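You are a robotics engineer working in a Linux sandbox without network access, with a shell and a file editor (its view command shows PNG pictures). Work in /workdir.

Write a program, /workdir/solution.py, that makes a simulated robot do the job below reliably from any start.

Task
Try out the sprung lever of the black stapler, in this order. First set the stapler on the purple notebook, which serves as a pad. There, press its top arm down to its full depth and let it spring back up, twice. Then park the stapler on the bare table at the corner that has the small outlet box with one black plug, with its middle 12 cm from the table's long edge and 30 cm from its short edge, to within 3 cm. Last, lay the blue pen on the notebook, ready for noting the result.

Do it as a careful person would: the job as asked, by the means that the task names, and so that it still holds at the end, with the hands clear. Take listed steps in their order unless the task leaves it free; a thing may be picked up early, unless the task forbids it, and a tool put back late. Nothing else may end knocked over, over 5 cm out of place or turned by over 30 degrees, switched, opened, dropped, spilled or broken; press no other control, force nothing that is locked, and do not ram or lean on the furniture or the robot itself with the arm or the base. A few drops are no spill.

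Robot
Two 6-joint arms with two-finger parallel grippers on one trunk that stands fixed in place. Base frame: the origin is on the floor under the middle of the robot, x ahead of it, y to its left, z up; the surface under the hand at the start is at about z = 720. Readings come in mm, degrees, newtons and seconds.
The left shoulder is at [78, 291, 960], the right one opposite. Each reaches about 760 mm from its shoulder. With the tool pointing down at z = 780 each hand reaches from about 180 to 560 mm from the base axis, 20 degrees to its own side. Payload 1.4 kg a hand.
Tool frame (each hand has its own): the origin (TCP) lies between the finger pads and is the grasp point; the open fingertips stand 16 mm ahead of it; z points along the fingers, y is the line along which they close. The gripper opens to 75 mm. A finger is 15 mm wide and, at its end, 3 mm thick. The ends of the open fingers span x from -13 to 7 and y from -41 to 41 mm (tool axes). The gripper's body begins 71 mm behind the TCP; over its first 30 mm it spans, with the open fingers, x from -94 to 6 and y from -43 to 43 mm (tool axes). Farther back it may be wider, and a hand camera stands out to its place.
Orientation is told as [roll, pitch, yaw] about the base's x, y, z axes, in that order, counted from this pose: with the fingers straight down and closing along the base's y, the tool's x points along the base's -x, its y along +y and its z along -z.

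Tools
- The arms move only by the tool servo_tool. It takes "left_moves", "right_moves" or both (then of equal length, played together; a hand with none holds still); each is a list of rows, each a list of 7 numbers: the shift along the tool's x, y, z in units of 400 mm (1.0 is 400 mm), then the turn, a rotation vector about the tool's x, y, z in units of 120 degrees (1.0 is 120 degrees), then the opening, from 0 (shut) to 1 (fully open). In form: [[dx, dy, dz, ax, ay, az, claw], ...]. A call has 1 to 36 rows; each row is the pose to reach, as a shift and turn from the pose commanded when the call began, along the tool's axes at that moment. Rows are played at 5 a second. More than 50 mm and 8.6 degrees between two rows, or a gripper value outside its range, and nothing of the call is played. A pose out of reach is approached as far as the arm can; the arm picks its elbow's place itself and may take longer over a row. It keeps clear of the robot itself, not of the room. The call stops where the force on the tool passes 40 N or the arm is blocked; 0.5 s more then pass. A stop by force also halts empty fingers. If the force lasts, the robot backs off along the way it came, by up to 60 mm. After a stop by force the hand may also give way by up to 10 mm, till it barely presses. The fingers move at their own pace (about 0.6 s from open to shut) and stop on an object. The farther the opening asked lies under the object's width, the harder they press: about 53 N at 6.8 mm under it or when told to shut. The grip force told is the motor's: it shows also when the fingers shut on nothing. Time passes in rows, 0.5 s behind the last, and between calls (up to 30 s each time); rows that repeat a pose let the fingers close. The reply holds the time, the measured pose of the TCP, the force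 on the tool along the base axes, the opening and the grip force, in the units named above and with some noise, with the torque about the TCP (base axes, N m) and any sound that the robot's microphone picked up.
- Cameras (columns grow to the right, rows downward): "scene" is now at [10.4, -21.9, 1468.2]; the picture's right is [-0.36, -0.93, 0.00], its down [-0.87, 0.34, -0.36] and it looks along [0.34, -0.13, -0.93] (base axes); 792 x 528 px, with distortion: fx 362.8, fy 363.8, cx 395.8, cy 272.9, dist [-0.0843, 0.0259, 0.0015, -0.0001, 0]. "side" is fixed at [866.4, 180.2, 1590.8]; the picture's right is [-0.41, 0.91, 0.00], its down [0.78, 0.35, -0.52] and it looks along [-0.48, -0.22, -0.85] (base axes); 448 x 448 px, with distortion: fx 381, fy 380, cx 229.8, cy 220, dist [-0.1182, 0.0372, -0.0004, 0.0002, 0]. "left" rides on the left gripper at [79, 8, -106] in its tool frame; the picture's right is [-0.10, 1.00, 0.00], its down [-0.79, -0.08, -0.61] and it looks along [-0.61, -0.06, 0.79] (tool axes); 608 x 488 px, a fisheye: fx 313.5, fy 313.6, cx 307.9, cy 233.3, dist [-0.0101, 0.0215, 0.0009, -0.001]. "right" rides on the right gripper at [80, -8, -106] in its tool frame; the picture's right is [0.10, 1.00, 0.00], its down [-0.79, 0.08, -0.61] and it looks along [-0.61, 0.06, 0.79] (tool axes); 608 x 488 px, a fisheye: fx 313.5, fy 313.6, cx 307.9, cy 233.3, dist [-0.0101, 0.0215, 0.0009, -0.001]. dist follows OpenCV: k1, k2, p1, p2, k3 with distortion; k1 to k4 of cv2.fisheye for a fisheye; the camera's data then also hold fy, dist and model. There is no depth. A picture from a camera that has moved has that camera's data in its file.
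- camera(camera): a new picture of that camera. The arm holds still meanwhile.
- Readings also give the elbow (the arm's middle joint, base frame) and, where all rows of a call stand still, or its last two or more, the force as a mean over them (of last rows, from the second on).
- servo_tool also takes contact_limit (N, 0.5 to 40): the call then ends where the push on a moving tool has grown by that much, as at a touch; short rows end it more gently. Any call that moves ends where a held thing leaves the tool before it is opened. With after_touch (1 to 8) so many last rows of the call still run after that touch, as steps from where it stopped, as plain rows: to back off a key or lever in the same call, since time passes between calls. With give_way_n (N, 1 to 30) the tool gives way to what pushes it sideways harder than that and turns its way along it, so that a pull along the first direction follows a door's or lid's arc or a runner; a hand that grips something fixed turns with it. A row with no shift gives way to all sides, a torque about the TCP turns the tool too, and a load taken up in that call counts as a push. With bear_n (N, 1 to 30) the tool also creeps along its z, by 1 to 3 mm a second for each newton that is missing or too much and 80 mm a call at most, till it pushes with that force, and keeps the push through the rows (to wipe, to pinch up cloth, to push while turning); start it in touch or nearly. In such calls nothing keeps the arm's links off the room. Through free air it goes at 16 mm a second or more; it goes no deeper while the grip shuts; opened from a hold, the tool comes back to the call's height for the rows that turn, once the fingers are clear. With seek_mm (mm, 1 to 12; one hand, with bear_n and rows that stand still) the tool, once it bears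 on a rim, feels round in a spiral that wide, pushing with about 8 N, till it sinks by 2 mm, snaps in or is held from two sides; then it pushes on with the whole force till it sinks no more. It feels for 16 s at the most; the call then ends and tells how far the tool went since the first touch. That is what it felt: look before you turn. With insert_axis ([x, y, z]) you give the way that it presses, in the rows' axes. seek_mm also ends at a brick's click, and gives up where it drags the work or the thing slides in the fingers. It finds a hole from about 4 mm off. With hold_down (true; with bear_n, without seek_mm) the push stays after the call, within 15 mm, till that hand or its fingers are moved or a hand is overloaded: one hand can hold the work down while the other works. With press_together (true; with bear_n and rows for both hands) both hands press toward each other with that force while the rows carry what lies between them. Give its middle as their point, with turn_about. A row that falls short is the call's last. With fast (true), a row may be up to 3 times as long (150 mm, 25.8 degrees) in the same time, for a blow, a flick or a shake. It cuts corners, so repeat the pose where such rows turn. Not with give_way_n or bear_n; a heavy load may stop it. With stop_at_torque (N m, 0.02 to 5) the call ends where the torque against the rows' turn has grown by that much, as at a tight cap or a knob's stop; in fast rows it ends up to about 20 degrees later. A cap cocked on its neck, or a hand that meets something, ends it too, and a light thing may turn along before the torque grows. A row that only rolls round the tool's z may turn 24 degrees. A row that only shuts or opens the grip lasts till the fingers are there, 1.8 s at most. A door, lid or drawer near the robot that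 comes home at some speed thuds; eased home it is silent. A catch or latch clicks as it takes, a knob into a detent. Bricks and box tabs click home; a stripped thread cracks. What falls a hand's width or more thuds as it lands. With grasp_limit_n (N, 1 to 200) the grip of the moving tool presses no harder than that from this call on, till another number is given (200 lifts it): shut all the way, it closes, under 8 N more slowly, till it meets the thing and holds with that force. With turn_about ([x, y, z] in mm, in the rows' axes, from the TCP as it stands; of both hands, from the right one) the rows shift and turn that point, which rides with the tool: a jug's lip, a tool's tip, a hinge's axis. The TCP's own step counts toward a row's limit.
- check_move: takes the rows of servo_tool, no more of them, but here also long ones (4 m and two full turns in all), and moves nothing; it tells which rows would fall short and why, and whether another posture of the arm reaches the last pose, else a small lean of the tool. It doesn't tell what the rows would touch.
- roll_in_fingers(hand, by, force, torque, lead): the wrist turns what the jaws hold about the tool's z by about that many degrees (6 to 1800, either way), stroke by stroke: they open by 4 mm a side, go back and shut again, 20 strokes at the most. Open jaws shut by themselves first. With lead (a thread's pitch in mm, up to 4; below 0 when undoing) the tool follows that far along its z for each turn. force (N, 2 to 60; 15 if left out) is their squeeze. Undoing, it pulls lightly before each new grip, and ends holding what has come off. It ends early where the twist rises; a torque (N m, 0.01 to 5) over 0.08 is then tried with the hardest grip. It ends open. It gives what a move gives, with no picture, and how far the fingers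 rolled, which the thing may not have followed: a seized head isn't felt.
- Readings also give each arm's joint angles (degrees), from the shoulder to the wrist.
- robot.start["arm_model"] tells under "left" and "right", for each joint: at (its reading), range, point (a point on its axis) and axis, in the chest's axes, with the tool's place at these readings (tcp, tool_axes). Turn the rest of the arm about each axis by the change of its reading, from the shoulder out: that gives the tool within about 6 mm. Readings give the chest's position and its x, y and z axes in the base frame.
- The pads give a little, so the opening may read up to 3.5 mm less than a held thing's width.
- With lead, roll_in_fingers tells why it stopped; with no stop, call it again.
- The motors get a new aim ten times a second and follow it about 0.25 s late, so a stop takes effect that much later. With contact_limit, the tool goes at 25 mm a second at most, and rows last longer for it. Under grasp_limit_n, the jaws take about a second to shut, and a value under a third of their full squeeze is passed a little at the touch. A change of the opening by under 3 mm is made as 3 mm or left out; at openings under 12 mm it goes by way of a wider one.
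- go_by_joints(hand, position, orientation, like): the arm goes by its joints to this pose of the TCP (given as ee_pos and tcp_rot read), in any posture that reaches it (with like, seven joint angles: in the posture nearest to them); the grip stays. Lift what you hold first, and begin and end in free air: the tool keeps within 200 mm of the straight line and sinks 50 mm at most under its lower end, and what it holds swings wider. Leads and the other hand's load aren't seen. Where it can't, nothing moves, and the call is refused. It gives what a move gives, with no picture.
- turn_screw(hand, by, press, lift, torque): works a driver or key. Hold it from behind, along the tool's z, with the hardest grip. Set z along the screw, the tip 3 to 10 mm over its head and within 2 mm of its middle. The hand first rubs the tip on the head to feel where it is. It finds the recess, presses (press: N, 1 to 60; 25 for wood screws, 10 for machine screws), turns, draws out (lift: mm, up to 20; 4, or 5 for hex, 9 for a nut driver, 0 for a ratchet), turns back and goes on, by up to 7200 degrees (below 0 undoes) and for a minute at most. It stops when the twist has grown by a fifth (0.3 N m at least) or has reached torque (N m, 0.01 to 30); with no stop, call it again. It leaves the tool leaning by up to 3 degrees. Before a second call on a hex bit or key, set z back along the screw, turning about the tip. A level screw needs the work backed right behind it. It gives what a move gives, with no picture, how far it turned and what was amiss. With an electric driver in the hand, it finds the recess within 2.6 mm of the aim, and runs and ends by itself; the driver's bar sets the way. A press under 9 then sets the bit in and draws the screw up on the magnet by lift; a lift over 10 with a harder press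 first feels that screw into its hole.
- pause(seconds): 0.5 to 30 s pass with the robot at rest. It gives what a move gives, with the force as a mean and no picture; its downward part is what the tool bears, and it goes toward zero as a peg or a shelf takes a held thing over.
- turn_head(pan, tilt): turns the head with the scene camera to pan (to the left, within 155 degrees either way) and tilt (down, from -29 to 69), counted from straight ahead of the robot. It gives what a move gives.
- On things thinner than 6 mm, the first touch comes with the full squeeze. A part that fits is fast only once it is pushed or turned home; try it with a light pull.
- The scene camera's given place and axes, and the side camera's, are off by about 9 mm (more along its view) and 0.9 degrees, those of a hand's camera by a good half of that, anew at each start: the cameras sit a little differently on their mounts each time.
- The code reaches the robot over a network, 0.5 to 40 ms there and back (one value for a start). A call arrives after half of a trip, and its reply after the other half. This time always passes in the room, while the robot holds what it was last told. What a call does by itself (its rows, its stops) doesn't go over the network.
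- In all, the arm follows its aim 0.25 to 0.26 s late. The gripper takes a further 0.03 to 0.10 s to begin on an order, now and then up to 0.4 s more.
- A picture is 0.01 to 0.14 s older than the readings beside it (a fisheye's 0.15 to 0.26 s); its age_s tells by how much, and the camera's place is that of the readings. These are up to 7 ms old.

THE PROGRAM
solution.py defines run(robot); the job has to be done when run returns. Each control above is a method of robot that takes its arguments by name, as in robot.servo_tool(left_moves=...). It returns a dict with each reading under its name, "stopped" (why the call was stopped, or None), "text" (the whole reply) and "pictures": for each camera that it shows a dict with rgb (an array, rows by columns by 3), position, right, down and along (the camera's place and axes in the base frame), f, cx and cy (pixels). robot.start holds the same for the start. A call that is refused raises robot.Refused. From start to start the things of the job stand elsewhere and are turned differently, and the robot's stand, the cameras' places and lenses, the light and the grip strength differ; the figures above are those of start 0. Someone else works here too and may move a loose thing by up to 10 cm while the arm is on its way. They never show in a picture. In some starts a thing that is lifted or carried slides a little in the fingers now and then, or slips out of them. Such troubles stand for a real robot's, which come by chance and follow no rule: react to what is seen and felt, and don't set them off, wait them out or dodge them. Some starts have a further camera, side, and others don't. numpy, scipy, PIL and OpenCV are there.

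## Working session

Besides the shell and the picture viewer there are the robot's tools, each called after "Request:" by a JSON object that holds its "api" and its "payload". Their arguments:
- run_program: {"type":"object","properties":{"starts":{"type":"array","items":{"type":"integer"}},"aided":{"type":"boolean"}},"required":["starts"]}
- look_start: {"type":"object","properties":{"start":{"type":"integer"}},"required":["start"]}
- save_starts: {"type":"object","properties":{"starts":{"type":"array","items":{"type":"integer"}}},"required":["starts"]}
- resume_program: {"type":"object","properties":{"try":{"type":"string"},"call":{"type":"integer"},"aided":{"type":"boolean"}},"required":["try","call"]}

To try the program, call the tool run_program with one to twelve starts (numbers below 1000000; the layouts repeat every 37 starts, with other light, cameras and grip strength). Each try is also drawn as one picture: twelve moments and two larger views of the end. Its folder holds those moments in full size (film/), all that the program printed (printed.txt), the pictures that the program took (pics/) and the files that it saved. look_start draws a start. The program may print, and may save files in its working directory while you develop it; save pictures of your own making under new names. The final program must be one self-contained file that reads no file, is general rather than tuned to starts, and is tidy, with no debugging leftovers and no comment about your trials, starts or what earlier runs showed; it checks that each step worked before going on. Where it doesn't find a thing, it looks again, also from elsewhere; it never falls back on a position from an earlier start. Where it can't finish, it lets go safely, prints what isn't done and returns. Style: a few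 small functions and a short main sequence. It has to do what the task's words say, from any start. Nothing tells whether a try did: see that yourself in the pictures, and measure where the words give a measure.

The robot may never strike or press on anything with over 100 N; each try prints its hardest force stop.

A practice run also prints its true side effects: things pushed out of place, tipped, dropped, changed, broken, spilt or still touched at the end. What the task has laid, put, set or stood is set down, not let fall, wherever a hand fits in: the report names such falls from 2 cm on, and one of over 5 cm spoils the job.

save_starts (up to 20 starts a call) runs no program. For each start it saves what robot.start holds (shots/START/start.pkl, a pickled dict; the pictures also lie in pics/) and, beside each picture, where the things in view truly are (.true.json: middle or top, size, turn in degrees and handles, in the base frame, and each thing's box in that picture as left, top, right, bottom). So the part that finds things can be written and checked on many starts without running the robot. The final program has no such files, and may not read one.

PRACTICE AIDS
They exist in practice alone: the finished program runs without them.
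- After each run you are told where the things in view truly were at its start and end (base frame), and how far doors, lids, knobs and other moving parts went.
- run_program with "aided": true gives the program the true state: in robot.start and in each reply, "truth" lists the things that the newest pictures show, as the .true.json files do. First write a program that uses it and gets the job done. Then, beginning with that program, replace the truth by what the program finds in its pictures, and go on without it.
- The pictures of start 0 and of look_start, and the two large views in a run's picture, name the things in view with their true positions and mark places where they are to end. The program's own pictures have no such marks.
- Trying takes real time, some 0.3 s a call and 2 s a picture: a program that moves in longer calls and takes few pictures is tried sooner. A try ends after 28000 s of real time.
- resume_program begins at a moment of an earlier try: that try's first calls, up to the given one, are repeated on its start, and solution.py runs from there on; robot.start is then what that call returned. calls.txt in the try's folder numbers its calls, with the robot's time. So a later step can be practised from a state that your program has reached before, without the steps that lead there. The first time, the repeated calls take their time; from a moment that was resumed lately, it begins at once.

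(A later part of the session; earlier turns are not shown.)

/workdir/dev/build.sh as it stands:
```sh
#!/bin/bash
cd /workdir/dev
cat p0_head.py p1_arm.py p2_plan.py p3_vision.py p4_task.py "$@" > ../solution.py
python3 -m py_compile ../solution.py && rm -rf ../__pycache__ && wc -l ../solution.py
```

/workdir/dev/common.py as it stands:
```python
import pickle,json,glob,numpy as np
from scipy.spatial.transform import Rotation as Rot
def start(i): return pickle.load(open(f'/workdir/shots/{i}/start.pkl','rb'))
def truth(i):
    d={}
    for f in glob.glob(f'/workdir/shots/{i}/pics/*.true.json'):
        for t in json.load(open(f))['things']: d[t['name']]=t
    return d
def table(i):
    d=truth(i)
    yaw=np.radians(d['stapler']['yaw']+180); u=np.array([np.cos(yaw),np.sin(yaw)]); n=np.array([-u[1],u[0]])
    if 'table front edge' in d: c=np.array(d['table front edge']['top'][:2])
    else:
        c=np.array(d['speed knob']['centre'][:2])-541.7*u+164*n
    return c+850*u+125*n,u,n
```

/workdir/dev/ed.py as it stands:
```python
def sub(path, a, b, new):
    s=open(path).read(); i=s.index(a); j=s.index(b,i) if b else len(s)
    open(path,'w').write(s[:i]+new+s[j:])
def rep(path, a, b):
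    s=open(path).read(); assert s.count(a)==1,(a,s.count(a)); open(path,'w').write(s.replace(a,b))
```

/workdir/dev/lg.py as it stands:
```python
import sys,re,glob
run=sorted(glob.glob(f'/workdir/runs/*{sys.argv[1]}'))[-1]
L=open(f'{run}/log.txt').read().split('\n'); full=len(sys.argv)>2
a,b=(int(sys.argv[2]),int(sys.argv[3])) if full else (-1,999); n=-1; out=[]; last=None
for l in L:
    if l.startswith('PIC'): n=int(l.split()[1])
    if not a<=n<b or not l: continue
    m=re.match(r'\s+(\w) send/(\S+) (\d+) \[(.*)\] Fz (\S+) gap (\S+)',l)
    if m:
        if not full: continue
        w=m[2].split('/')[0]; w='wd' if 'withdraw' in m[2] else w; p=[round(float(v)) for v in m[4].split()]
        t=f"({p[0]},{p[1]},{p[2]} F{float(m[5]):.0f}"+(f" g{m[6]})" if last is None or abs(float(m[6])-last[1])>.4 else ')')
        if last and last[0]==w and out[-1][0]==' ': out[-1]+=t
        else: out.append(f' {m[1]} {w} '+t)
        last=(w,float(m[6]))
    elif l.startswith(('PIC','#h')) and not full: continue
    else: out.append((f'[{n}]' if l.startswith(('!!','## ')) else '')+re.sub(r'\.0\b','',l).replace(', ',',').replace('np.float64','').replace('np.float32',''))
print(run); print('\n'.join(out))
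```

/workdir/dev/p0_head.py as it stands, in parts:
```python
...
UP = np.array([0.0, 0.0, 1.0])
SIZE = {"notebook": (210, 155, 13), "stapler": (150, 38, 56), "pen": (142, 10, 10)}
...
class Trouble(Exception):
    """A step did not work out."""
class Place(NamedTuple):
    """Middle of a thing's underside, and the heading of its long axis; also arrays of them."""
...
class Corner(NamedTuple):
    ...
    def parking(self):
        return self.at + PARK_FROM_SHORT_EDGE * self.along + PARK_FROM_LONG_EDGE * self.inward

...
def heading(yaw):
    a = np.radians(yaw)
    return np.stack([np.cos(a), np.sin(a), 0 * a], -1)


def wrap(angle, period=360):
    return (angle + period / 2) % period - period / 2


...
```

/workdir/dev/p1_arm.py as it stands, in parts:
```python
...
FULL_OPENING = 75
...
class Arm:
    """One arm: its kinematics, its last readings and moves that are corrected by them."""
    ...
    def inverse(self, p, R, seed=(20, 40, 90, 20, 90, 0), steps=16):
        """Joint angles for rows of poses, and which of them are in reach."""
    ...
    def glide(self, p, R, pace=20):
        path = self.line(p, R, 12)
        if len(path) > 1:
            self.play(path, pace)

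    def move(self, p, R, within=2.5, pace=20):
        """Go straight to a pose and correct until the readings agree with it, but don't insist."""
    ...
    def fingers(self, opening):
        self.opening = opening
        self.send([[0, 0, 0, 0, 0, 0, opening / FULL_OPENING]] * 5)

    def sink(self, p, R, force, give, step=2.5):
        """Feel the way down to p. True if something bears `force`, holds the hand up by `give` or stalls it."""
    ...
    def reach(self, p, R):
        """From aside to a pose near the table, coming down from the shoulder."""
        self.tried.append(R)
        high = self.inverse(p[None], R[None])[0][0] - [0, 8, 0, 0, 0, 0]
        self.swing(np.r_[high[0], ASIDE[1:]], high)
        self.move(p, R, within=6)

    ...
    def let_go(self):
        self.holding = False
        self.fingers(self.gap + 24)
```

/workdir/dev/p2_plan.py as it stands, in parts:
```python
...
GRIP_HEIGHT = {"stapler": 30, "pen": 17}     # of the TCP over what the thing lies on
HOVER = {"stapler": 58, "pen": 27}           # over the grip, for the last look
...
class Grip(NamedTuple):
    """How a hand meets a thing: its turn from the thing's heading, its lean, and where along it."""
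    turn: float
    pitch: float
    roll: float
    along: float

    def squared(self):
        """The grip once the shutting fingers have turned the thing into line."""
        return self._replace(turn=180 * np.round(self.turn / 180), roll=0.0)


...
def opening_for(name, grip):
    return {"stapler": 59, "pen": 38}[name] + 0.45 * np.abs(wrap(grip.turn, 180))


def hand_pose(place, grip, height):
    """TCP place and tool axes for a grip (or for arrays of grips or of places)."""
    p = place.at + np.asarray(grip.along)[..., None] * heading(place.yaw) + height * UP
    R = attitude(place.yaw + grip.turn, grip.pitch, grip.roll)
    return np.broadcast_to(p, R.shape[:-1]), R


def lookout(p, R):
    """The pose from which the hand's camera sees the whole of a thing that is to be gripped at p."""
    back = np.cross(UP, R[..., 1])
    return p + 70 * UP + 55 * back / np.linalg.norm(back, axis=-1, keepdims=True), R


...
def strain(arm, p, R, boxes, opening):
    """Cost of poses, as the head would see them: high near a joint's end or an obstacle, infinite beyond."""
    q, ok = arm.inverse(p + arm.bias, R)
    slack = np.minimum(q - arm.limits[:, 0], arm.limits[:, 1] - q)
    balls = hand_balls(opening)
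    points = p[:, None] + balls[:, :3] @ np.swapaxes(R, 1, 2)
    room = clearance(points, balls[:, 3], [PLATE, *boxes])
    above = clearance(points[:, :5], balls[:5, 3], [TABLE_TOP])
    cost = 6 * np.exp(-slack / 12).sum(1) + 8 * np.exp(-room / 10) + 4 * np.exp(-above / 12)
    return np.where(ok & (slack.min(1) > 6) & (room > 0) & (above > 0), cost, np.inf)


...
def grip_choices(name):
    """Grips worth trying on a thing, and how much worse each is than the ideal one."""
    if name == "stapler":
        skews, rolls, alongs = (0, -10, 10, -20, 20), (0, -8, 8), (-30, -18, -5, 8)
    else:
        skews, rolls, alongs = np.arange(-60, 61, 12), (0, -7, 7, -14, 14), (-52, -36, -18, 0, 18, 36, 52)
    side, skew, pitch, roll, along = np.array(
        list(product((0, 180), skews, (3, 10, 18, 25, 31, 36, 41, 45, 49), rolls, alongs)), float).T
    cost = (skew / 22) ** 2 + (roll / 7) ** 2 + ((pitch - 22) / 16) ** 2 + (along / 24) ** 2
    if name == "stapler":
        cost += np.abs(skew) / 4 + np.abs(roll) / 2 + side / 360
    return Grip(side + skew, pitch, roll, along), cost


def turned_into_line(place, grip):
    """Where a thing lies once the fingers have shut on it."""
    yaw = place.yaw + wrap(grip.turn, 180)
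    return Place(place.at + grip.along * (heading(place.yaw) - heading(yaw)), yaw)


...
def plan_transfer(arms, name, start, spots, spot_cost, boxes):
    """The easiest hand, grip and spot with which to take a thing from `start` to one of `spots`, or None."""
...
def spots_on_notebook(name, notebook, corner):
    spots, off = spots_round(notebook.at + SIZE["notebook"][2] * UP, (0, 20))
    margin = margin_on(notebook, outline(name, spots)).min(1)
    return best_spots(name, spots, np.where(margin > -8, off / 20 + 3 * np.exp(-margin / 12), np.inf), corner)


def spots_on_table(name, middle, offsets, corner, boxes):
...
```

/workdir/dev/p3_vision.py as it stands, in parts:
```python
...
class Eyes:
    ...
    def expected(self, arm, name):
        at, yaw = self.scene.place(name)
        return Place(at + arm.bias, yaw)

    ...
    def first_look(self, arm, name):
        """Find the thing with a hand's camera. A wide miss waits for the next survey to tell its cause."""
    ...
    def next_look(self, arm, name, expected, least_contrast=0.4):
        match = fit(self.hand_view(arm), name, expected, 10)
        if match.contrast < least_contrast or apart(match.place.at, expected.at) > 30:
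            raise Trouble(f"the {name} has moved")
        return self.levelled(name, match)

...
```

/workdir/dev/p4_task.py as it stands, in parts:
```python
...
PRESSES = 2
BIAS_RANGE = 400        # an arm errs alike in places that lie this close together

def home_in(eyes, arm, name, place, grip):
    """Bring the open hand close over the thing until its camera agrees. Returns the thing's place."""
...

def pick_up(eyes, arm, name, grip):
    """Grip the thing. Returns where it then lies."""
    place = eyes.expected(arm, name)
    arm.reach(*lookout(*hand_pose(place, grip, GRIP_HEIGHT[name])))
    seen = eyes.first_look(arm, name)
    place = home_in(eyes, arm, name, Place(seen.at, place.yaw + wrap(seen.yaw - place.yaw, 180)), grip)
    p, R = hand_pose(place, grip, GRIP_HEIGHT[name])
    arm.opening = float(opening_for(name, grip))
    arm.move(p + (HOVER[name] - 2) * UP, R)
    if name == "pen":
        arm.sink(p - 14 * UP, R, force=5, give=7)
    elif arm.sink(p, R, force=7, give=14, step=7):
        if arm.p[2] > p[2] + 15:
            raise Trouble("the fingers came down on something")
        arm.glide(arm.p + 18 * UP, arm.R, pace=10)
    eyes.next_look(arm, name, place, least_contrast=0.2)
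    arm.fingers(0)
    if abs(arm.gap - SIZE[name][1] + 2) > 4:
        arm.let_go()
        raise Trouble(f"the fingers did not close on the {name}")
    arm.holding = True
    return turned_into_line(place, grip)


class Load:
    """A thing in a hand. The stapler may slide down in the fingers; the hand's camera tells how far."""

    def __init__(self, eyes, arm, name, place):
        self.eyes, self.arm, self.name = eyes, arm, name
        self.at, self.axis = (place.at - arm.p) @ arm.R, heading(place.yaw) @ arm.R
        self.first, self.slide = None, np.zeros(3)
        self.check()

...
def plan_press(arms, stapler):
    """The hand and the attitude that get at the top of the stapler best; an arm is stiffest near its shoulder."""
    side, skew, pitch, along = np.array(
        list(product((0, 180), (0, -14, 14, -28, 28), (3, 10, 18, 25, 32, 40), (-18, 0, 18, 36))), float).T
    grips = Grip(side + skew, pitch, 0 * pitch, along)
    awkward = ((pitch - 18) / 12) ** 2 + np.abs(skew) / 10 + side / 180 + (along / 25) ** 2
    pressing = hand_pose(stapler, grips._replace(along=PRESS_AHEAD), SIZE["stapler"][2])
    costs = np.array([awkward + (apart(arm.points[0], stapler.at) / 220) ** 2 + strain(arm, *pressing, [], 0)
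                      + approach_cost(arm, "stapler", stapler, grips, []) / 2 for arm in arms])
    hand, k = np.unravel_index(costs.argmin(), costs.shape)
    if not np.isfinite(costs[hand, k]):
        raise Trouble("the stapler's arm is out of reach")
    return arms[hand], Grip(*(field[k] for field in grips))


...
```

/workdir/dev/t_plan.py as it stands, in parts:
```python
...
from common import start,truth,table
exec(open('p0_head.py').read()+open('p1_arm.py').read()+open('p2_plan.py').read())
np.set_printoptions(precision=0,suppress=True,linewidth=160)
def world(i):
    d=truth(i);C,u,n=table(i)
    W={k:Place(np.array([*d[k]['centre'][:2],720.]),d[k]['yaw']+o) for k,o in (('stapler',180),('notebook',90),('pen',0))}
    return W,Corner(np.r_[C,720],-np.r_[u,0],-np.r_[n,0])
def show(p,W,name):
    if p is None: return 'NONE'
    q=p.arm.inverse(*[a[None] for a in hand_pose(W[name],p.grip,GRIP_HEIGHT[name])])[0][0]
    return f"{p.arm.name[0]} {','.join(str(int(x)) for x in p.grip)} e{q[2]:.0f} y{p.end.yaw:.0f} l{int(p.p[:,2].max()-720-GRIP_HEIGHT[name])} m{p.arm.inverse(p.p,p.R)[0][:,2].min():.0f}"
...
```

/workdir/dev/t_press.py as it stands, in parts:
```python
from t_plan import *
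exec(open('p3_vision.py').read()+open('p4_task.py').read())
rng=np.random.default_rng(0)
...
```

View /workdir/runs/023_start23/pics/000_scene.png

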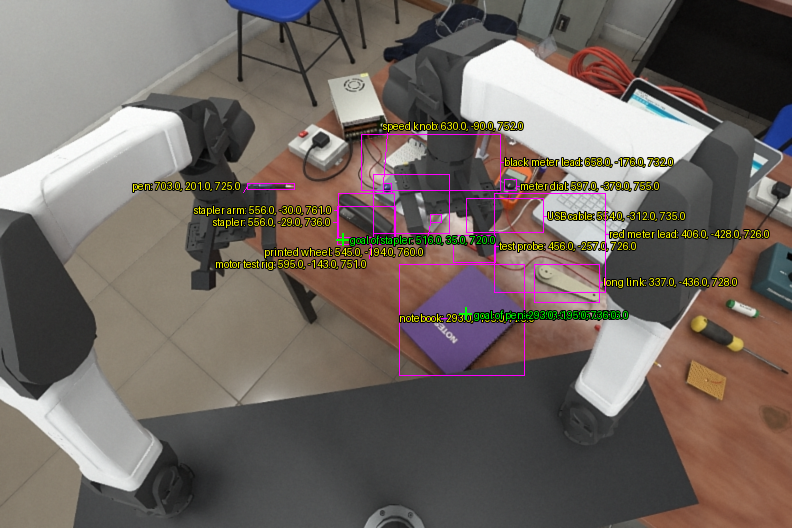

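```bash
cd /workdir/dev; python3 lg.py 022_start60 45 70 | grep -v '^# fit' | cut -c1-700; python3 - <<'E'
from common import *
import numpy as np
for i in range(27):
    d=truth(i);C,u,n=table(i)
    p=np.array(d['pen']['centre'][:2]); 
    ang=np.degrees(np.arctan2(u[1],u[0]))
    L=np.array([78,291]);R=np.array([78,-291])
    sh=L if np.linalg.norm(p-L)<np.linalg.norm(p-R) else R
    b=np.degrees(np.arctan2(*(p-sh)[::-1]))
    print(i,'pen from short %.0f long %.0f'%((C-p)@u,(C-p)@n),'yaw rel table %.0f'%((d['pen']['yaw']-ang+180)%360-180),'dist %.0f'%np.linalg.norm(p-sh),'rel reach %.0f'%((d['pen']['yaw']-b+90)%180-90),'table yaw %.0f'%ang, 'corner',C.round())
E
```

```text
/workdir/runs/022_start60
PIC 45 scene all_views survey
# survey notebook(296,-191,720 y123)[0.88] stapler(517,41,720 y95)[0.79,0.31] pen(709,207,720 y-103)[0.48,0.24] park [518.3  36.3] bias [0. 0.] [0. 0.] [192. 378.] o1 perr 5
[45]## STEP lay the pen on the notebook presses 2
# plan pen ('left',[132,49,-7,0],'(296,-191,733 y108)',86)
 l swing (674,172,890 F0 g75.0)
 l move (662,182,808 F-0)
PIC 46 left first_look g
 l move (720,210,764 F2)(715,209,761 F-2)(721,208,768 F-3)
PIC 47 left next_look g
 l move (709,205,757 F-3 g60.1)(711,207,763 F-1)
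 l sink (714,206,765 F0)(717,205,767 F2)(718,204,765 F1)(718,204,764 F3)
PIC 48 left next_look g
 l fingers (716,204,757 F1 g0.0)(716,205,758 F0 g23.9)
[48]!! pick_up the fingers did not close on the pen
 l wd (715,205,850 F-1)(287,527,1001 F0 g75.0)
PIC 49 scene all_views survey
# survey notebook(296,-192,720 y123)[0.88] stapler(516,41,720 y95)[0.79,0.31] pen(709,207,720 y-103)[0.48,0.23] park [518.3  36.3] bias [9.1 1.6] [0. 0.] [192. 378.] o1 perr 5
[49]## STEP lay the pen on the notebook presses 2
# plan pen ('left',[60,49,7,0],'(296,-192,733 y-84)',86)
 l swing (692,247,889 F1)
 l move (680,246,808 F1)
PIC 50 left first_look g
 l move (712,190,764 F1)(710,190,762 F2)
PIC 51 left next_look g
 l move (704,192,753 F-2 g65.1)(710,192,767 F-2)(711,192,768 F2)
 l sink (710,192,764 F3)(709,192,760 F1)(708,193,757 F2)(709,192,757 F2)(708,192,752 F1)(710,192,752 F3)(711,192,752 F2)(712,192,752 F2)(713,191,752 F3)(716,191,752 F3)
PIC 52 left next_look g
 l fingers (715,191,750 F2 g0.0)(716,192,750 F2 g23.9)
[52]!! pick_up the fingers did not close on the pen
 l wd (712,192,837 F-2)(286,528,1003 F-0 g75.0)
PIC 53 scene all_views survey
# survey notebook(296,-192,720 y123)[0.88] stapler(516,41,720 y95)[0.79,0.31] pen(718,218,720 y-90)[0.62,0.23] park [518.3  36.3] bias [  1.9 -18. ] [0. 0.] [192. 378.] o1 perr 5
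[53]## STEP lay the pen on the notebook presses 2
# plan pen ('left',[48,45,14,0],'(296,-192,733 y-84)',86)
 l swing (694,232,890 F1)
 l move (678,238,808 F1)
PIC 54 left first_look g
 l move (723,204,765 F1)(718,205,756 F-1)
PIC 55 left next_look g
 l move (719,206,764 F-1 g60.1)
 l sink (719,205,763 F0)(720,205,763 F2)(720,205,762 F3)(719,205,757 F2)(721,205,757 F2)(722,205,756 F2)(723,204,756 F1)
PIC 56 left next_look g
 l fingers (723,204,754 F1 g0.0)(722,204,754 F1 g23.9)
[56]!! pick_up the fingers did not close on the pen
 l wd (723,204,854 F-2)(286,526,1001 F0 g75.0)
PIC 57 scene all_views survey
# survey notebook(296,-192,720 y123)[0.88] stapler(516,41,720 y95)[0.79,0.31] pen(718,219,720 y-90)[0.61,0.24] park [518.3  36.3] bias [  2.6 -13.1] [0. 0.] [192. 378.] o1 perr 5
[57]## STEP lay the pen on the notebook presses 2
# plan pen ('left',[60,49,0,0],'(296,-192,733 y-84)',86)
 l swing (688,231,892 F1)
 l move (674,234,806 F2)
PIC 58 left first_look g
 l move (726,211,772 F1)(729,210,765 F1)
PIC 59 left next_look g
 l move (726,205,761 F2 g65.1)
 l sink (728,205,761 F1)(723,205,744 F-3)(724,205,744 F-1)
PIC 60 left next_look g
[60]!! next_look the pen has moved
 l wd (730,204,810 F-0)(287,530,1000 F-1 g75.0)
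PIC 61 scene all_views survey
# survey notebook(296,-192,720 y123)[0.88] stapler(516,41,720 y95)[0.79,0.31] pen(718,219,720 y-90)[0.61,0.23] park [518.3  36.3] bias [ 14.  -11.5] [0. 0.] [192. 378.] o1 perr 5
[61]## STEP lay the pen on the notebook presses 2
# plan pen ('left',[60,49,7,0],'(296,-192,733 y-84)',86)
 l swing (701,233,895 F1)
 l move (683,235,805 F1)
PIC 62 left first_look g
 l move (733,207,765 F1)(727,206,756 F-0)(729,207,758 F-3)
PIC 63 left next_look g
 l move (727,208,768 F-2 g65.1)(727,208,765 F1)(727,208,765 F2)
 l sink (728,207,762 F1)(728,208,759 F-1)(728,208,758 F1)(728,208,756 F3)(727,208,753 F2)(728,208,753 F2)(730,208,753 F2)(731,208,753 F3)
PIC 64 left next_look g
 l fingers (727,209,744 F2 g0.0)(727,208,745 F0 g23.9)
[64]!! pick_up the fingers did not close on the pen
 l wd (727,209,847 F-2)(286,529,1005 F-1 g74.8)
PIC 65 scene all_views survey
# survey notebook(297,-192,720 y123)[0.88] stapler(516,41,720 y95)[0.79,0.31] pen(717,221,720 y-86)[0.6,0.24] park [518.3  36.3] bias [ 12.2 -12.9] [0. 0.] [192. 378.] o1 perr 5
[65]## STEP lay the pen on the notebook presses 2
# plan pen ('left',[36,49,14,-18],'(297,-192,733 y-84)',86)
 l swing (708,263,895 F1)
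 l move (695,270,808 F0)
PIC 66 left first_look g
 l move (714,226,766 F1)
PIC 67 left next_look g
 l move (714,226,762 F2 g54.6)
 l sink (717,226,761 F1)(717,226,761 F1)(716,226,756 F1)(715,226,754 F1)(715,225,751 F2)(715,225,747 F2)(715,225,746 F2)(716,225,746 F3)(716,224,746 F4)(716,224,746 F4)
PIC 68 left next_look g
 l fingers (720,224,745 F2 g6.3)
[68]!! send it slipped out of the fingers
 l move (725,226,757 F0 g0.0)
 l wd (722,225,834 F-2)(285,527,1005 F3 g75.0)
PIC 69 scene all_views survey
0 pen from short 126 long 117 yaw rel table 130 dist 643 rel reach 7 table yaw 45 corner [715. 332.]
1 pen from short 61 long 71 yaw rel table -21 dist 614 rel reach 32 table yaw 45 corner [679. 297.]
2 pen from short 186 long 104 yaw rel table 87 dist 560 rel reach -23 table yaw 45 corner [644. 261.]
3 pen from short 143 long 50 yaw rel table -175 dist 538 rel reach 56 table yaw 45 corner [679. 367.]
4 pen from short 67 long 65 yaw rel table -88 dist 605 rel reach -35 table yaw 45 corner [679. 297.]
5 pen from short 99 long 44 yaw rel table -125 dist 500 rel reach -69 table yaw 45 corner [608. 297.]
6 pen from short 119 long 94 yaw rel table -73 dist 330 rel reach -27 table yaw 90 corner [220. 640.]
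7 pen from short 131 long 102 yaw rel table 70 dist 578 rel reach -45 table yaw 45 corner [644. 261.]
8 pen from short 94 long 137 yaw rel table -6 dist 582 rel reach 55 table yaw 45 corner [608. 297.]
9 pen from short 247 long 8 yaw rel table 2 dist 444 rel reach 61 table yaw 45 corner [679. 367.]
10 pen from short 116 long 47 yaw rel table 130 dist 522 rel reach 3 table yaw 45 corner [644. 332.]
11 pen from short 57 long 150 yaw rel table 132 dist 682 rel reach 9 table yaw 45 corner [679. 297.]
12 pen from short 195 long 82 yaw rel table -91 dist 536 rel reach -21 table yaw 45 corner [644. 261.]
13 pen from short 46 long 102 yaw rel table -83 dist 620 rel reach -26 table yaw 45 corner [644. 261.]
14 pen from short 150 long 59 yaw rel table 83 dist 512 rel reach -40 table yaw 45 corner [644. 332.]
15 pen from short 139 long 119 yaw rel table -3 dist 596 rel reach 52 table yaw 45 corner [679. 367.]
16 pen from short 149 long 126 yaw rel table 147 dist 547 rel reach 32 table yaw 45 corner [609. 297.]
17 pen from short 131 long 76 yaw rel table -67 dist 511 rel reach -6 table yaw 45 corner [608. 297.]
18 pen from short 60 long 116 yaw rel table 52 dist 572 rel reach -78 table yaw 45 corner [609. 368.]
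19 pen from short 147 long 43 yaw rel table -152 dist 519 rel reach -89 table yaw 45 corner [644. 261.]
20 pen from short 122 long 60 yaw rel table -12 dist 559 rel reach 38 table yaw 45 corner [679. 367.]
21 pen from short 139 long 76 yaw rel table -66 dist 561 rel reach -13 table yaw 45 corner [679. 367.]
22 pen from short 51 long 53 yaw rel table -100 dist 606 rel reach -49 table yaw 45 corner [679. 297.]
23 pen from short 51 long 135 yaw rel table -145 dist 631 rel reach 88 table yaw 45 corner [644. 332.]
24 pen from short 90 long 99 yaw rel table -23 dist 579 rel reach 31 table yaw 45 corner [644. 332.]
25 pen from short 112 long 83 yaw rel table 173 dist 623 rel reach 47 table yaw 45 corner [715. 332.]
26 pen from short 143 long 136 yaw rel table 140 dist 539 rel reach 18 table yaw 45 corner [608. 367.]
```

```bash
cd /workdir/dev; cat > t_far.py <<'E'
from t_plan import *
for i in (23,25,22,11):
    rb=types.SimpleNamespace(start=start(i)); arm=Arm(rb,'left'); W,co=world(i); pen=W['pen']
    print('layout',i,pen, arm.limits.tolist() if i==23 else '')
    for ahead in (-6,):
      for skew in (24,36,42,48,54,60,72,90):
        row=[]
        for roll in (0,7,14):
            best=(0,)
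            for side,s,r,pitch,along in product((0,180),(-skew,skew),(-roll,roll),(31,41,45,49),(-36,-18,0,18,36)):
                g=Grip(side+s,pitch,r,along); p,R=hand_pose(pen,g,17); p=p+ahead*heading(pen.yaw+g.turn)
                c=strain(arm,p[None],R[None],[],75)[0]
                if np.isfinite(c):
                    q=arm.inverse(p[None],R[None])[0][0]; best=max(best,(round(q[2]),side+s,pitch,r,along,round(c,1)))
            row.append(str(tuple(float(b) if isinstance(b,np.floating) else b for b in best)))
        print(skew,*row)
E
OMP_NUM_THREADS=1 python3 t_far.py
```

```text
layout 23 Place(at=array([703., 201., 720.]), yaw=-100.0) [[-148.0, 173.0], [-88.0, 118.0], [23.0, 175.0], [-88.0, 88.0], [2.0, 178.0], [-118.0, 118.0]]
24 (0,) (0,) (0,)
36 (0,) (0,) (47, 144, 49, -14, -36, 2.9)
42 (0,) (41, 138, 49, -7, -36, 3.5) (54, 138, 49, -14, -36, 2.5)
48 (35, 132, 49, 0, -36, 4.4) (49, 132, 49, -7, -36, 2.7) (58, 132, 49, -14, -18, 2.3)
54 (44, 126, 49, 0, -36, 3.1) (54, 126, 49, -7, -36, 2.4) (61, 126, 49, -14, -18, 2.2)
60 (50, 120, 49, 0, -18, 2.6) (57, 120, 49, -7, 0, 2.3) (63, 120, 49, -14, 0, 2.2)
72 (58, 108, 49, 0, -18, 2.3) (61, 108, 49, -7, 18, 2.2) (64, 108, 49, -14, 36, 2.1)
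90 (61, 90, 49, 0, 36, 2.2) (61, 90, 49, 7, 18, 2.2) (61, 90, 49, 14, 0, 2.2)
layout 25 Place(at=array([694., 195., 720.]), yaw=-142.0) 
24 (69, 156, 49, 0, 36, 2.0) (74, 156, 49, -7, 36, 2.0) (78, 156, 49, -14, 36, 2.0)
36 (74, 144, 49, 0, 36, 1.9) (77, 144, 49, -7, 36, 1.9) (79, 144, 49, -14, 36, 2.0)
42 (76, 138, 49, 0, 36, 1.9) (77, 138, 49, -7, 36, 1.9) (78, 138, 49, -14, 36, 2.0)
48 (76, 132, 49, 0, 36, 1.9) (76, 132, 49, 7, 36, 1.9) (76, 132, 49, -14, 36, 2.0)
54 (76, 126, 49, 0, 36, 1.9) (77, 126, 49, 7, 36, 1.9) (77, 126, 49, 14, 36, 2.0)
60 (75, 120, 49, 0, 36, 1.9) (77, 120, 49, 7, 36, 1.9) (78, 120, 49, 14, 36, 2.0)
72 (71, 108, 49, 0, 36, 2.0) (75, 108, 49, 7, 36, 2.0) (79, 108, 49, 14, 36, 2.0)
90 (57, 90, 49, 0, 36, 2.3) (66, 90, 49, 7, 36, 2.1) (73, 90, 49, 14, 36, 2.0)
layout 22 Place(at=array([680., 224., 720.]), yaw=-55.0) 
24 (77, 24, 49, 0, -36, 1.9) (81, 24, 49, 7, -36, 1.9) (85, 24, 49, 14, -36, 1.9)
36 (81, 36, 49, 0, -36, 1.9) (84, 36, 49, 7, -36, 1.9) (86, 36, 49, 14, -36, 1.9)
42 (83, 42, 49, 0, -36, 1.9) (84, 42, 49, 7, -36, 1.9) (85, 42, 49, 14, -36, 1.9)
48 (83, 48, 49, 0, -36, 1.9) (84, 48, 49, 7, -36, 1.9) (84, 48, 49, 14, -36, 1.9)
54 (83, 54, 49, 0, -36, 1.9) (84, 54, 49, -7, -36, 1.9) (84, 54, 49, -14, -36, 1.9)
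60 (83, 60, 49, 0, -36, 1.9) (84, 60, 49, -7, -36, 1.9) (85, 60, 49, -14, -36, 1.9)
72 (79, 72, 49, 0, -36, 1.9) (83, 72, 49, -7, -36, 1.9) (86, 72, 49, -14, -36, 1.9)
90 (67, 90, 49, 0, -36, 2.1) (75, 90, 49, -7, -36, 2.0) (81, 90, 49, -14, -36, 2.0)
layout 11 Place(at=array([745., 151., 720.]), yaw=177.0) 
24 (49, 156, 49, 0, 36, 2.7) (53, 156, 49, 7, 36, 2.5) (56, 156, 49, 14, 36, 2.4)
36 (39, 144, 49, 0, 36, 3.7) (48, 144, 49, 7, 36, 2.7) (55, 144, 49, 14, 36, 2.4)
42 (0,) (43, 138, 49, 7, 36, 3.1) (53, 138, 49, 14, 36, 2.5)
48 (0,) (36, 132, 49, 7, 36, 4.2) (49, 132, 49, 14, 36, 2.8)
54 (0,) (0,) (43, 126, 49, 14, 36, 3.2)
60 (0,) (0,) (34, 120, 49, 14, 36, 4.7)
72 (0,) (0,) (0,)
90 (0,) (0,) (0,)
```

```bash
cd /workdir/runs; for r in 01[5-9]_* 02[12]_*; do f=$r/log.txt; [ -f $f ] && echo -n "$(grep 'send/fingers/pick_up' $f | awk '{print $NF}' | awk '$1<20' | tr '\n' ' ')"; done; echo; cd ../dev; python3 lg.py 022_start25 | grep -v '^# fit' | tail -12 | cut -c1-200
```

```text
8.8 8.6 8.4 8.3 8.2 8.6 8.7 8.7 8.4 8.7 8.6 8.6 8.6 8.6 8.2 8.6 8.6 8.6 7.7 8.5 8.8 9.3 8.7 8.8 0.0 8.7 8.8 8.7 0.0 8.4 10.3 8.5 8.7 8.2 8.3 0.0 0.0 0.0 0.0 6.3 
[47]## STEP lay the pen on the notebook presses 2
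# plan pen ('left',[168,41,-7,18],'(348,-196,733 y144)',86)
[49]!! pick_up the left hand did not get where it was sent
# survey notebook(348,-196,720 y8)[0.95] stapler(593,35,720 y-145)[0.67,0.3] pen(701,197,720 y-142)[0.42,0.25] park [587.4  34.9] bias [20.  11.5] [0. 0.] [201. 423.] o1 perr 6
[50]## STEP lay the pen on the notebook presses 2
# plan pen ('left',[156,45,-7,18],'(348,-196,733 y132)',86)
[53]!! pick_up the fingers did not close on the pen
# survey notebook(348,-196,720 y8)[0.95] stapler(593,34,720 y-145)[0.66,0.29] pen(716,177,720 y-143)[0.46,0.24] park [587.4  34.9] bias [14.8  5.1] [0. 0.] [201. 423.] o1 perr 6
[54]## STEP lay the pen on the notebook presses 2
# plan pen ('left',[144,49,0,18],'(348,-196,733 y132)',86)
# survey notebook(348,-196,720 y8)[0.93] stapler(593,34,720 y-145)[0.67,0.29] pen(348,-185,733 y132)[0.62,0.25] park [587.4  34.9] bias [0. 0.] [0. 0.] [201. 423.] o1 perr 6
[60]## STEP None presses 2
```

```bash
cd /workdir/runs; for r in 02[12]_*; do f=$r/log.txt; [ -f $f ] && echo -n "$(grep 'send/fingers/pick_up' $f | awk '{print $NF}' | awk '$1>20' | tr '\n' ' ')"; done; echo; cd ../dev; python3 lg.py 022_start25 47 57 | cut -c1-400
```

```text
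34.2 33.6 33.9 32.9 33.9 33.6 34.2 33.8 34.7 34.9 33.9 34.3 34.0 34.0 34.0 34.4 33.8 34.2 34.0 34.0 33.8 33.3 33.6 37.2 
/workdir/runs/022_start25
PIC 47 scene all_views survey
# survey notebook(348,-196,720 y8)[0.95] stapler(593,34,720 y-145)[0.66,0.29] pen(701,197,720 y-144)[0.44,0.24] park [587.4  34.9] bias [0. 0.] [0. 0.] [201. 423.] o1 perr 6
[47]## STEP lay the pen on the notebook presses 2
# plan pen ('left',[168,41,-7,18],'(348,-196,733 y144)',86)
 l swing (653,150,892 F1 g74.9)
 l move (634,166,805 F2)
PIC 48 left first_look g
# fit pen (701,197,720 y-144)->(721,208,720 y-141) s853 c0.86 [ 0.  -0.1 -6.1]
# fit pen (701,197,720 y36)->(663,247,720 y37) s-38 c0.00 [-1.3 -0.7  0.5]
 l move (699,195,767 F2)
PIC 49 left next_look g
# fit pen (721,208,716 y-141)->(709,203,716 y-142) s2458 c0.86 [ 0.7 -0.5  4.3]
 l move (691,191,756 F-2 g43.0)(693,194,762 F-2)(701,189,775 F1)
[49]!! pick_up the left hand did not get where it was sent
 l wd (699,190,822 F0)(284,523,1002 F-1 g74.9)
PIC 50 scene all_views survey
# survey notebook(348,-196,720 y8)[0.95] stapler(593,35,720 y-145)[0.67,0.3] pen(701,197,720 y-142)[0.42,0.25] park [587.4  34.9] bias [20.  11.5] [0. 0.] [201. 423.] o1 perr 6
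[50]## STEP lay the pen on the notebook presses 2
# plan pen ('left',[156,45,-7,18],'(348,-196,733 y132)',86)
 l swing (672,182,884 F1)
 l move (652,186,807 F2)
PIC 51 left first_look g
# fit pen (721,208,720 y-142)->(716,202,720 y-143) s1282 c0.87 [ 1.2 -0.  -2.2]
# fit pen (721,208,720 y38)->(751,226,720 y36) s472 c0.67 [ 0.8 -1.9  0.4]
 l move (703,195,768 F2)(704,191,764 F2)(703,190,764 F2)
PIC 52 left next_look g
# fit pen (716,202,718 y-143)->(707,197,718 y-143) s2859 c0.85 [ 0.4 -1.   3.7]
 l move (686,184,753 F-2 g49.0)(694,188,765 F-2)(693,184,764 F-1)
 l sink (693,184,763 F0)(692,185,761 F1)(692,185,757 F2)(691,186,753 F1)(692,186,752 F1)(693,186,751 F1)(694,186,749 F2)(697,185,750 F2)(696,185,748 F2)(695,186,744 F2)(696,186,744 F2)
PIC 53 left next_look g
# fit pen (707,197,721 y-143)->(706,200,721 y-142) s2141 c0.64 [-0.4 -0.   1. ]
 l fingers (699,186,747 F1 g0.0)(699,186,747 F-0 g24.1)
[53]!! pick_up the fingers did not close on the pen
 l wd (696,186,837 F-3)(285,526,1006 F2 g74.5)
PIC 54 scene all_views survey
# survey notebook(348,-196,720 y8)[0.95] stapler(593,34,720 y-145)[0.66,0.29] pen(716,177,720 y-143)[0.46,0.24] park [587.4  34.9] bias [14.8  5.1] [0. 0.] [201. 423.] o1 perr 6
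[54]## STEP lay the pen on the notebook presses 2
# plan pen ('left',[144,49,0,18],'(348,-196,733 y132)',86)
 l swing (672,167,882 F0)
 l move (667,170,814 F2)(662,171,807 F0)
PIC 55 left first_look g
# fit pen (731,182,720 y-143)->(728,175,720 y-143) s1605 c0.91 [ 0.6 -0.4  0.4]
# fit pen (731,182,720 y37)->(763,201,720 y35) s679 c0.72 [ 1.3 -1.6  2.5]
 l move (715,167,764 F2)
PIC 56 left next_look g
# fit pen (728,175,720 y-143)->(722,178,720 y-144) s3508 c0.87 [-0.3 -1.1  2.2]
 l move (702,168,754 F-3)(711,167,772 F-2)
```

```bash
cd /workdir/dev; cp -r . ../tmp/dev_bak2 2>/dev/null; python3 - <<'E'
from ed import *
p='p2_plan.py'
rep(p,'''    """How a hand meets a thing: its turn from the thing's heading, its lean, and where along it."""
    turn: float
    pitch: float
    roll: float
    along: float
''','''    """How a hand meets a thing: its turn from the thing's heading, its lean, where along it and how far back."""
    turn: float
    pitch: float
    roll: float
    along: float
    back: float
''')
rep(p,'''    return {"stapler": 59, "pen": 38}[name] + 0.45 * np.abs(wrap(grip.turn, 180))''',
'''    square, widening = {"stapler": (59, 0.45), "pen": (38, 0.77)}[name]
    return np.minimum(square + widening * np.abs(wrap(grip.turn, 180)), FULL_OPENING)''')
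rep(p,'''    p = place.at + np.asarray(grip.along)[..., None] * heading(place.yaw) + height * UP
''','''    p = place.at + np.asarray(grip.along)[..., None] * heading(place.yaw) + height * UP
    p = p - np.asarray(grip.back)[..., None] * heading(place.yaw + grip.turn)
''')
rep(p,'''    cost = 6 * np.exp(-slack / 12).sum(1) +''','''    cost = np.exp(-slack / 12) @ [6, 6, 18, 6, 6, 6] +''')
rep(p,'''np.arange(-60, 61, 12), (0, -7, 7, -14, 14), (-52''','''(0, -12, 12, -24, 24, -36, 36, -46, 46, -54, 54), (0, -7, 7), (-52''')
rep(p,'''    return Grip(side + skew, pitch, roll, along), cost''','''    tips_ahead = 8 * np.sin(np.radians(pitch)) * (name == "pen")
    return Grip(side + skew, pitch, roll, along, tips_ahead), cost''')
p='p4_task.py'
rep(p,'''    grips = Grip(side + skew, pitch, 0 * pitch, along)''','''    grips = Grip(side + skew, pitch, 0 * pitch, along, 0 * pitch)''')
sub(p,'def pick_up(','class Load:','''def shut_on_stapler(eyes, arm, place, p, R):
    """Come down beside the stapler, not on it, and shut the fingers."""
    if arm.sink(p, R, force=7, give=14, step=7):
        if arm.p[2] > p[2] + 15:
            raise Trouble("the fingers came down on something")
        arm.glide(arm.p + 18 * UP, arm.R, pace=10)
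    eyes.next_look(arm, "stapler", place, least_contrast=0.2)
    arm.fingers(0)


def shut_on_pen(eyes, arm, place, p, R):
    """Feel for the table, gather the pen between the fingers, feel for the table again and shut them."""
    arm.sink(p - 14 * UP, R, force=5, give=10)
    eyes.next_look(arm, "pen", place, least_contrast=0.2)
    arm.fingers(20)
    arm.sink(np.r_[arm.p[:2], p[2] - 14], arm.R, force=5, give=4)
    arm.fingers(0)


def pick_up(eyes, arm, name, grip):
    """Grip the thing. Returns where it then lies."""
    place = eyes.expected(arm, name)
    arm.reach(*lookout(*hand_pose(place, grip, GRIP_HEIGHT[name])))
    seen = eyes.first_look(arm, name)
    place = home_in(eyes, arm, name, Place(seen.at, place.yaw + wrap(seen.yaw - place.yaw, 180)), grip)
    p, R = hand_pose(place, grip, GRIP_HEIGHT[name])
    arm.opening = float(opening_for(name, grip))
    arm.move(p + (HOVER[name] - 2) * UP, R)
    (shut_on_pen if name == "pen" else shut_on_stapler)(eyes, arm, place, p, R)
    if not GAP[name][0] < arm.gap < GAP[name][1]:
        arm.let_go()
        raise Trouble(f"the fingers did not close on the {name}")
    arm.holding = True
    return turned_into_line(place, grip)


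''')
rep(p,'''BIAS_RANGE = 400 ''','''GAP = {"stapler": (30, 40), "pen": (7, 13)}     # between the fingers when they hold the thing
BIAS_RANGE = 400 ''')
E
git diff --stat 2>/dev/null; cat > t_plan_all.py <<'E'
from t_plan import *
from multiprocessing import Pool
def one(i):
    rb=types.SimpleNamespace(start=start(i)); arms=[Arm(rb,'left'),Arm(rb,'right')]
    W,co=world(i); t=time.time()
    bx=lambda n:[(W[k],SIZE[k]) for k in W if k!=n]
    a=plan_transfer(arms,'stapler',W['stapler'],*spots_on_notebook('stapler',W['notebook'],co),bx('stapler')); s=show(a,W,'stapler')
    if a: W['stapler']=a.end
    b=plan_transfer(arms,'stapler',W['stapler'],*spots_on_table('stapler',co.parking(),(0,7),co,bx('stapler')),bx('stapler')); s+=' | '+show(b,W,'stapler')
    if b: W['stapler']=b.end
    c=plan_transfer(arms,'pen',W['pen'],*spots_on_notebook('pen',W['notebook'],co),bx('pen')); s+=' | '+show(c,W,'pen')
    return f'{i} {s} {time.time()-t:.0f}s'
with Pool(4) as p: print('\n'.join(p.map(one,range(27))))
E
nproc; OMP_NUM_THREADS=1 python3 t_plan_all.py
```

```text
2
0 r 0,45,0,-18,0 e57 y72 l43 m57 | l 180,36,0,8,0 e76 y144 l43 m68 | l 180,45,0,18,5 e56 y72 l86 m56 6s
1 r 0,25,0,8,0 e72 y48 l43 m71 | l 180,41,0,8,0 e57 y120 l43 m56 | l -12,41,0,-18,5 e58 y-108 l86 m58 8s
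2 r 0,18,0,8,0 e75 y48 l43 m74 | r 10,18,0,8,0 e149 y48 l43 m52 | l 168,36,0,36,4 e77 y108 l86 m66 6s
3 r 0,41,0,-5,0 e63 y96 l43 m63 | l 180,31,0,8,0 e98 y168 l43 m79 | l 168,36,0,0,4 e67 y168 l86 m66 7s
4 r 0,25,0,-5,0 e66 y60 l43 m64 | l 180,36,0,8,0 e69 y120 l43 m68 | l 12,41,0,-18,5 e62 y-108 l86 m62 6s
5 r 0,18,0,-5,0 e73 y72 l43 m71 | l 180,45,0,8,0 e59 y84 l43 m58 | l 12,36,0,-18,4 e77 y-84 l86 m63 7s
6 l 180,18,0,-5,0 e129 y60 l43 m99 | l 180,18,0,-5,0 e101 y108 l43 m99 | l 0,18,0,0,2 e127 y12 l86 m101 9s
7 r 0,31,0,-5,0 e73 y72 l43 m72 | r 0,25,0,-5,0 e144 y48 l43 m73 | l 192,45,0,18,5 e73 y96 l86 m54 5s
8 r 0,25,0,-5,0 e73 y108 l43 m72 | l 180,31,0,-5,0 e82 y108 l43 m79 | l -36,36,0,0,4 e59 y-60 l86 m58 8s
9 r 0,31,0,-18,0 e69 y72 l43 m68 | l 180,31,0,8,0 e78 y-156 l43 m65 | l 0,25,0,0,3 e87 y-84 l86 m79 10s
10 r 0,25,0,8,0 e64 y48 l43 m63 | l 180,36,0,8,0 e60 y96 l43 m58 | l 180,31,0,0,4 e80 y72 l86 m73 7s
11 r 0,18,0,8,0 e64 y12 l43 m62 | NONE | l 180,45,0,52,5 e52 y108 l110 m52 5s
12 r 0,18,0,8,0 e91 y96 l43 m89 | l 180,41,0,8,0 e64 y132 l43 m63 | l -12,36,0,-18,4 e82 y-60 l86 m65 9s
13 r 0,31,0,-5,0 e74 y-60 l43 m73 | l 0,41,0,-5,0 e65 y-60 l43 m64 | l 12,41,0,-18,5 e59 y-60 l86 m58 7s
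14 r 0,25,0,8,0 e74 y48 l43 m71 | l 180,31,0,8,0 e65 y108 l43 m64 | l 180,31,0,0,4 e76 y84 l86 m75 8s
15 r 0,25,0,8,0 e76 y48 l43 m74 | l 180,31,0,-5,0 e72 y132 l43 m70 | l -36,41,0,18,5 e56 y-108 l86 m55 7s
16 r 0,25,0,-5,0 e77 y108 l43 m75 | l 180,31,0,-5,0 e88 y132 l43 m84 | l 156,31,0,0,4 e69 y108 l86 m68 7s
17 r 0,18,0,-5,0 e72 y48 l43 m70 | l 180,36,0,8,0 e59 y96 l43 m57 | l 0,31,0,0,4 e85 y-96 l86 m78 7s
18 r 0,25,0,-5,0 e68 y72 l43 m67 | l 180,25,0,-5,0 e88 y96 l43 m80 | l 204,36,7,0,4 e54 y96 l86 m54 8s
19 r 0,18,0,-5,0 e84 y96 l43 m83 | l 180,41,0,8,0 e65 y144 l43 m64 | l 24,41,0,0,5 e63 y-84 l86 m62 9s
20 r 0,45,0,-18,0 e60 y72 l43 m60 | l 180,31,0,8,0 e89 y132 l43 m77 | l -12,36,0,0,4 e68 y24 l86 m67 8s
21 r 0,41,0,-5,0 e63 y-48 l43 m62 | l 0,31,0,8,0 e84 y-48 l43 m71 | l 0,36,0,0,4 e71 y-36 l86 m71 6s
22 r 0,25,0,-5,0 e76 y48 l43 m74 | r 0,31,0,-5,0 e141 y48 l43 m62 | l 24,41,0,-18,5 e59 y-96 l86 m59 9s
23 r 0,31,0,-5,0 e69 y96 l43 m67 | l 180,31,0,8,0 e77 y96 l43 m69 | l 54,49,7,0,6 e50 y-84 l86 m51 7s
24 r 0,45,0,-18,0 e56 y96 l43 m56 | l 180,31,0,8,0 e93 y108 l43 m76 | l -12,36,0,0,4 e60 y-60 l86 m59 6s
25 r 0,31,0,-5,0 e66 y36 l43 m65 | r 0,41,0,8,0 e154 y36 l43 m50 | l 156,41,-7,18,5 e56 y144 l86 m56 4s
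26 r 0,18,0,8,0 e83 y60 l43 m81 | l 180,31,0,8,0 e70 y120 l43 m68 | l 168,31,0,0,4 e73 y72 l86 m72 4s
```

```bash
cd /workdir/dev; ./build.sh debug.py
```

```text
1143 ../solution.py
```

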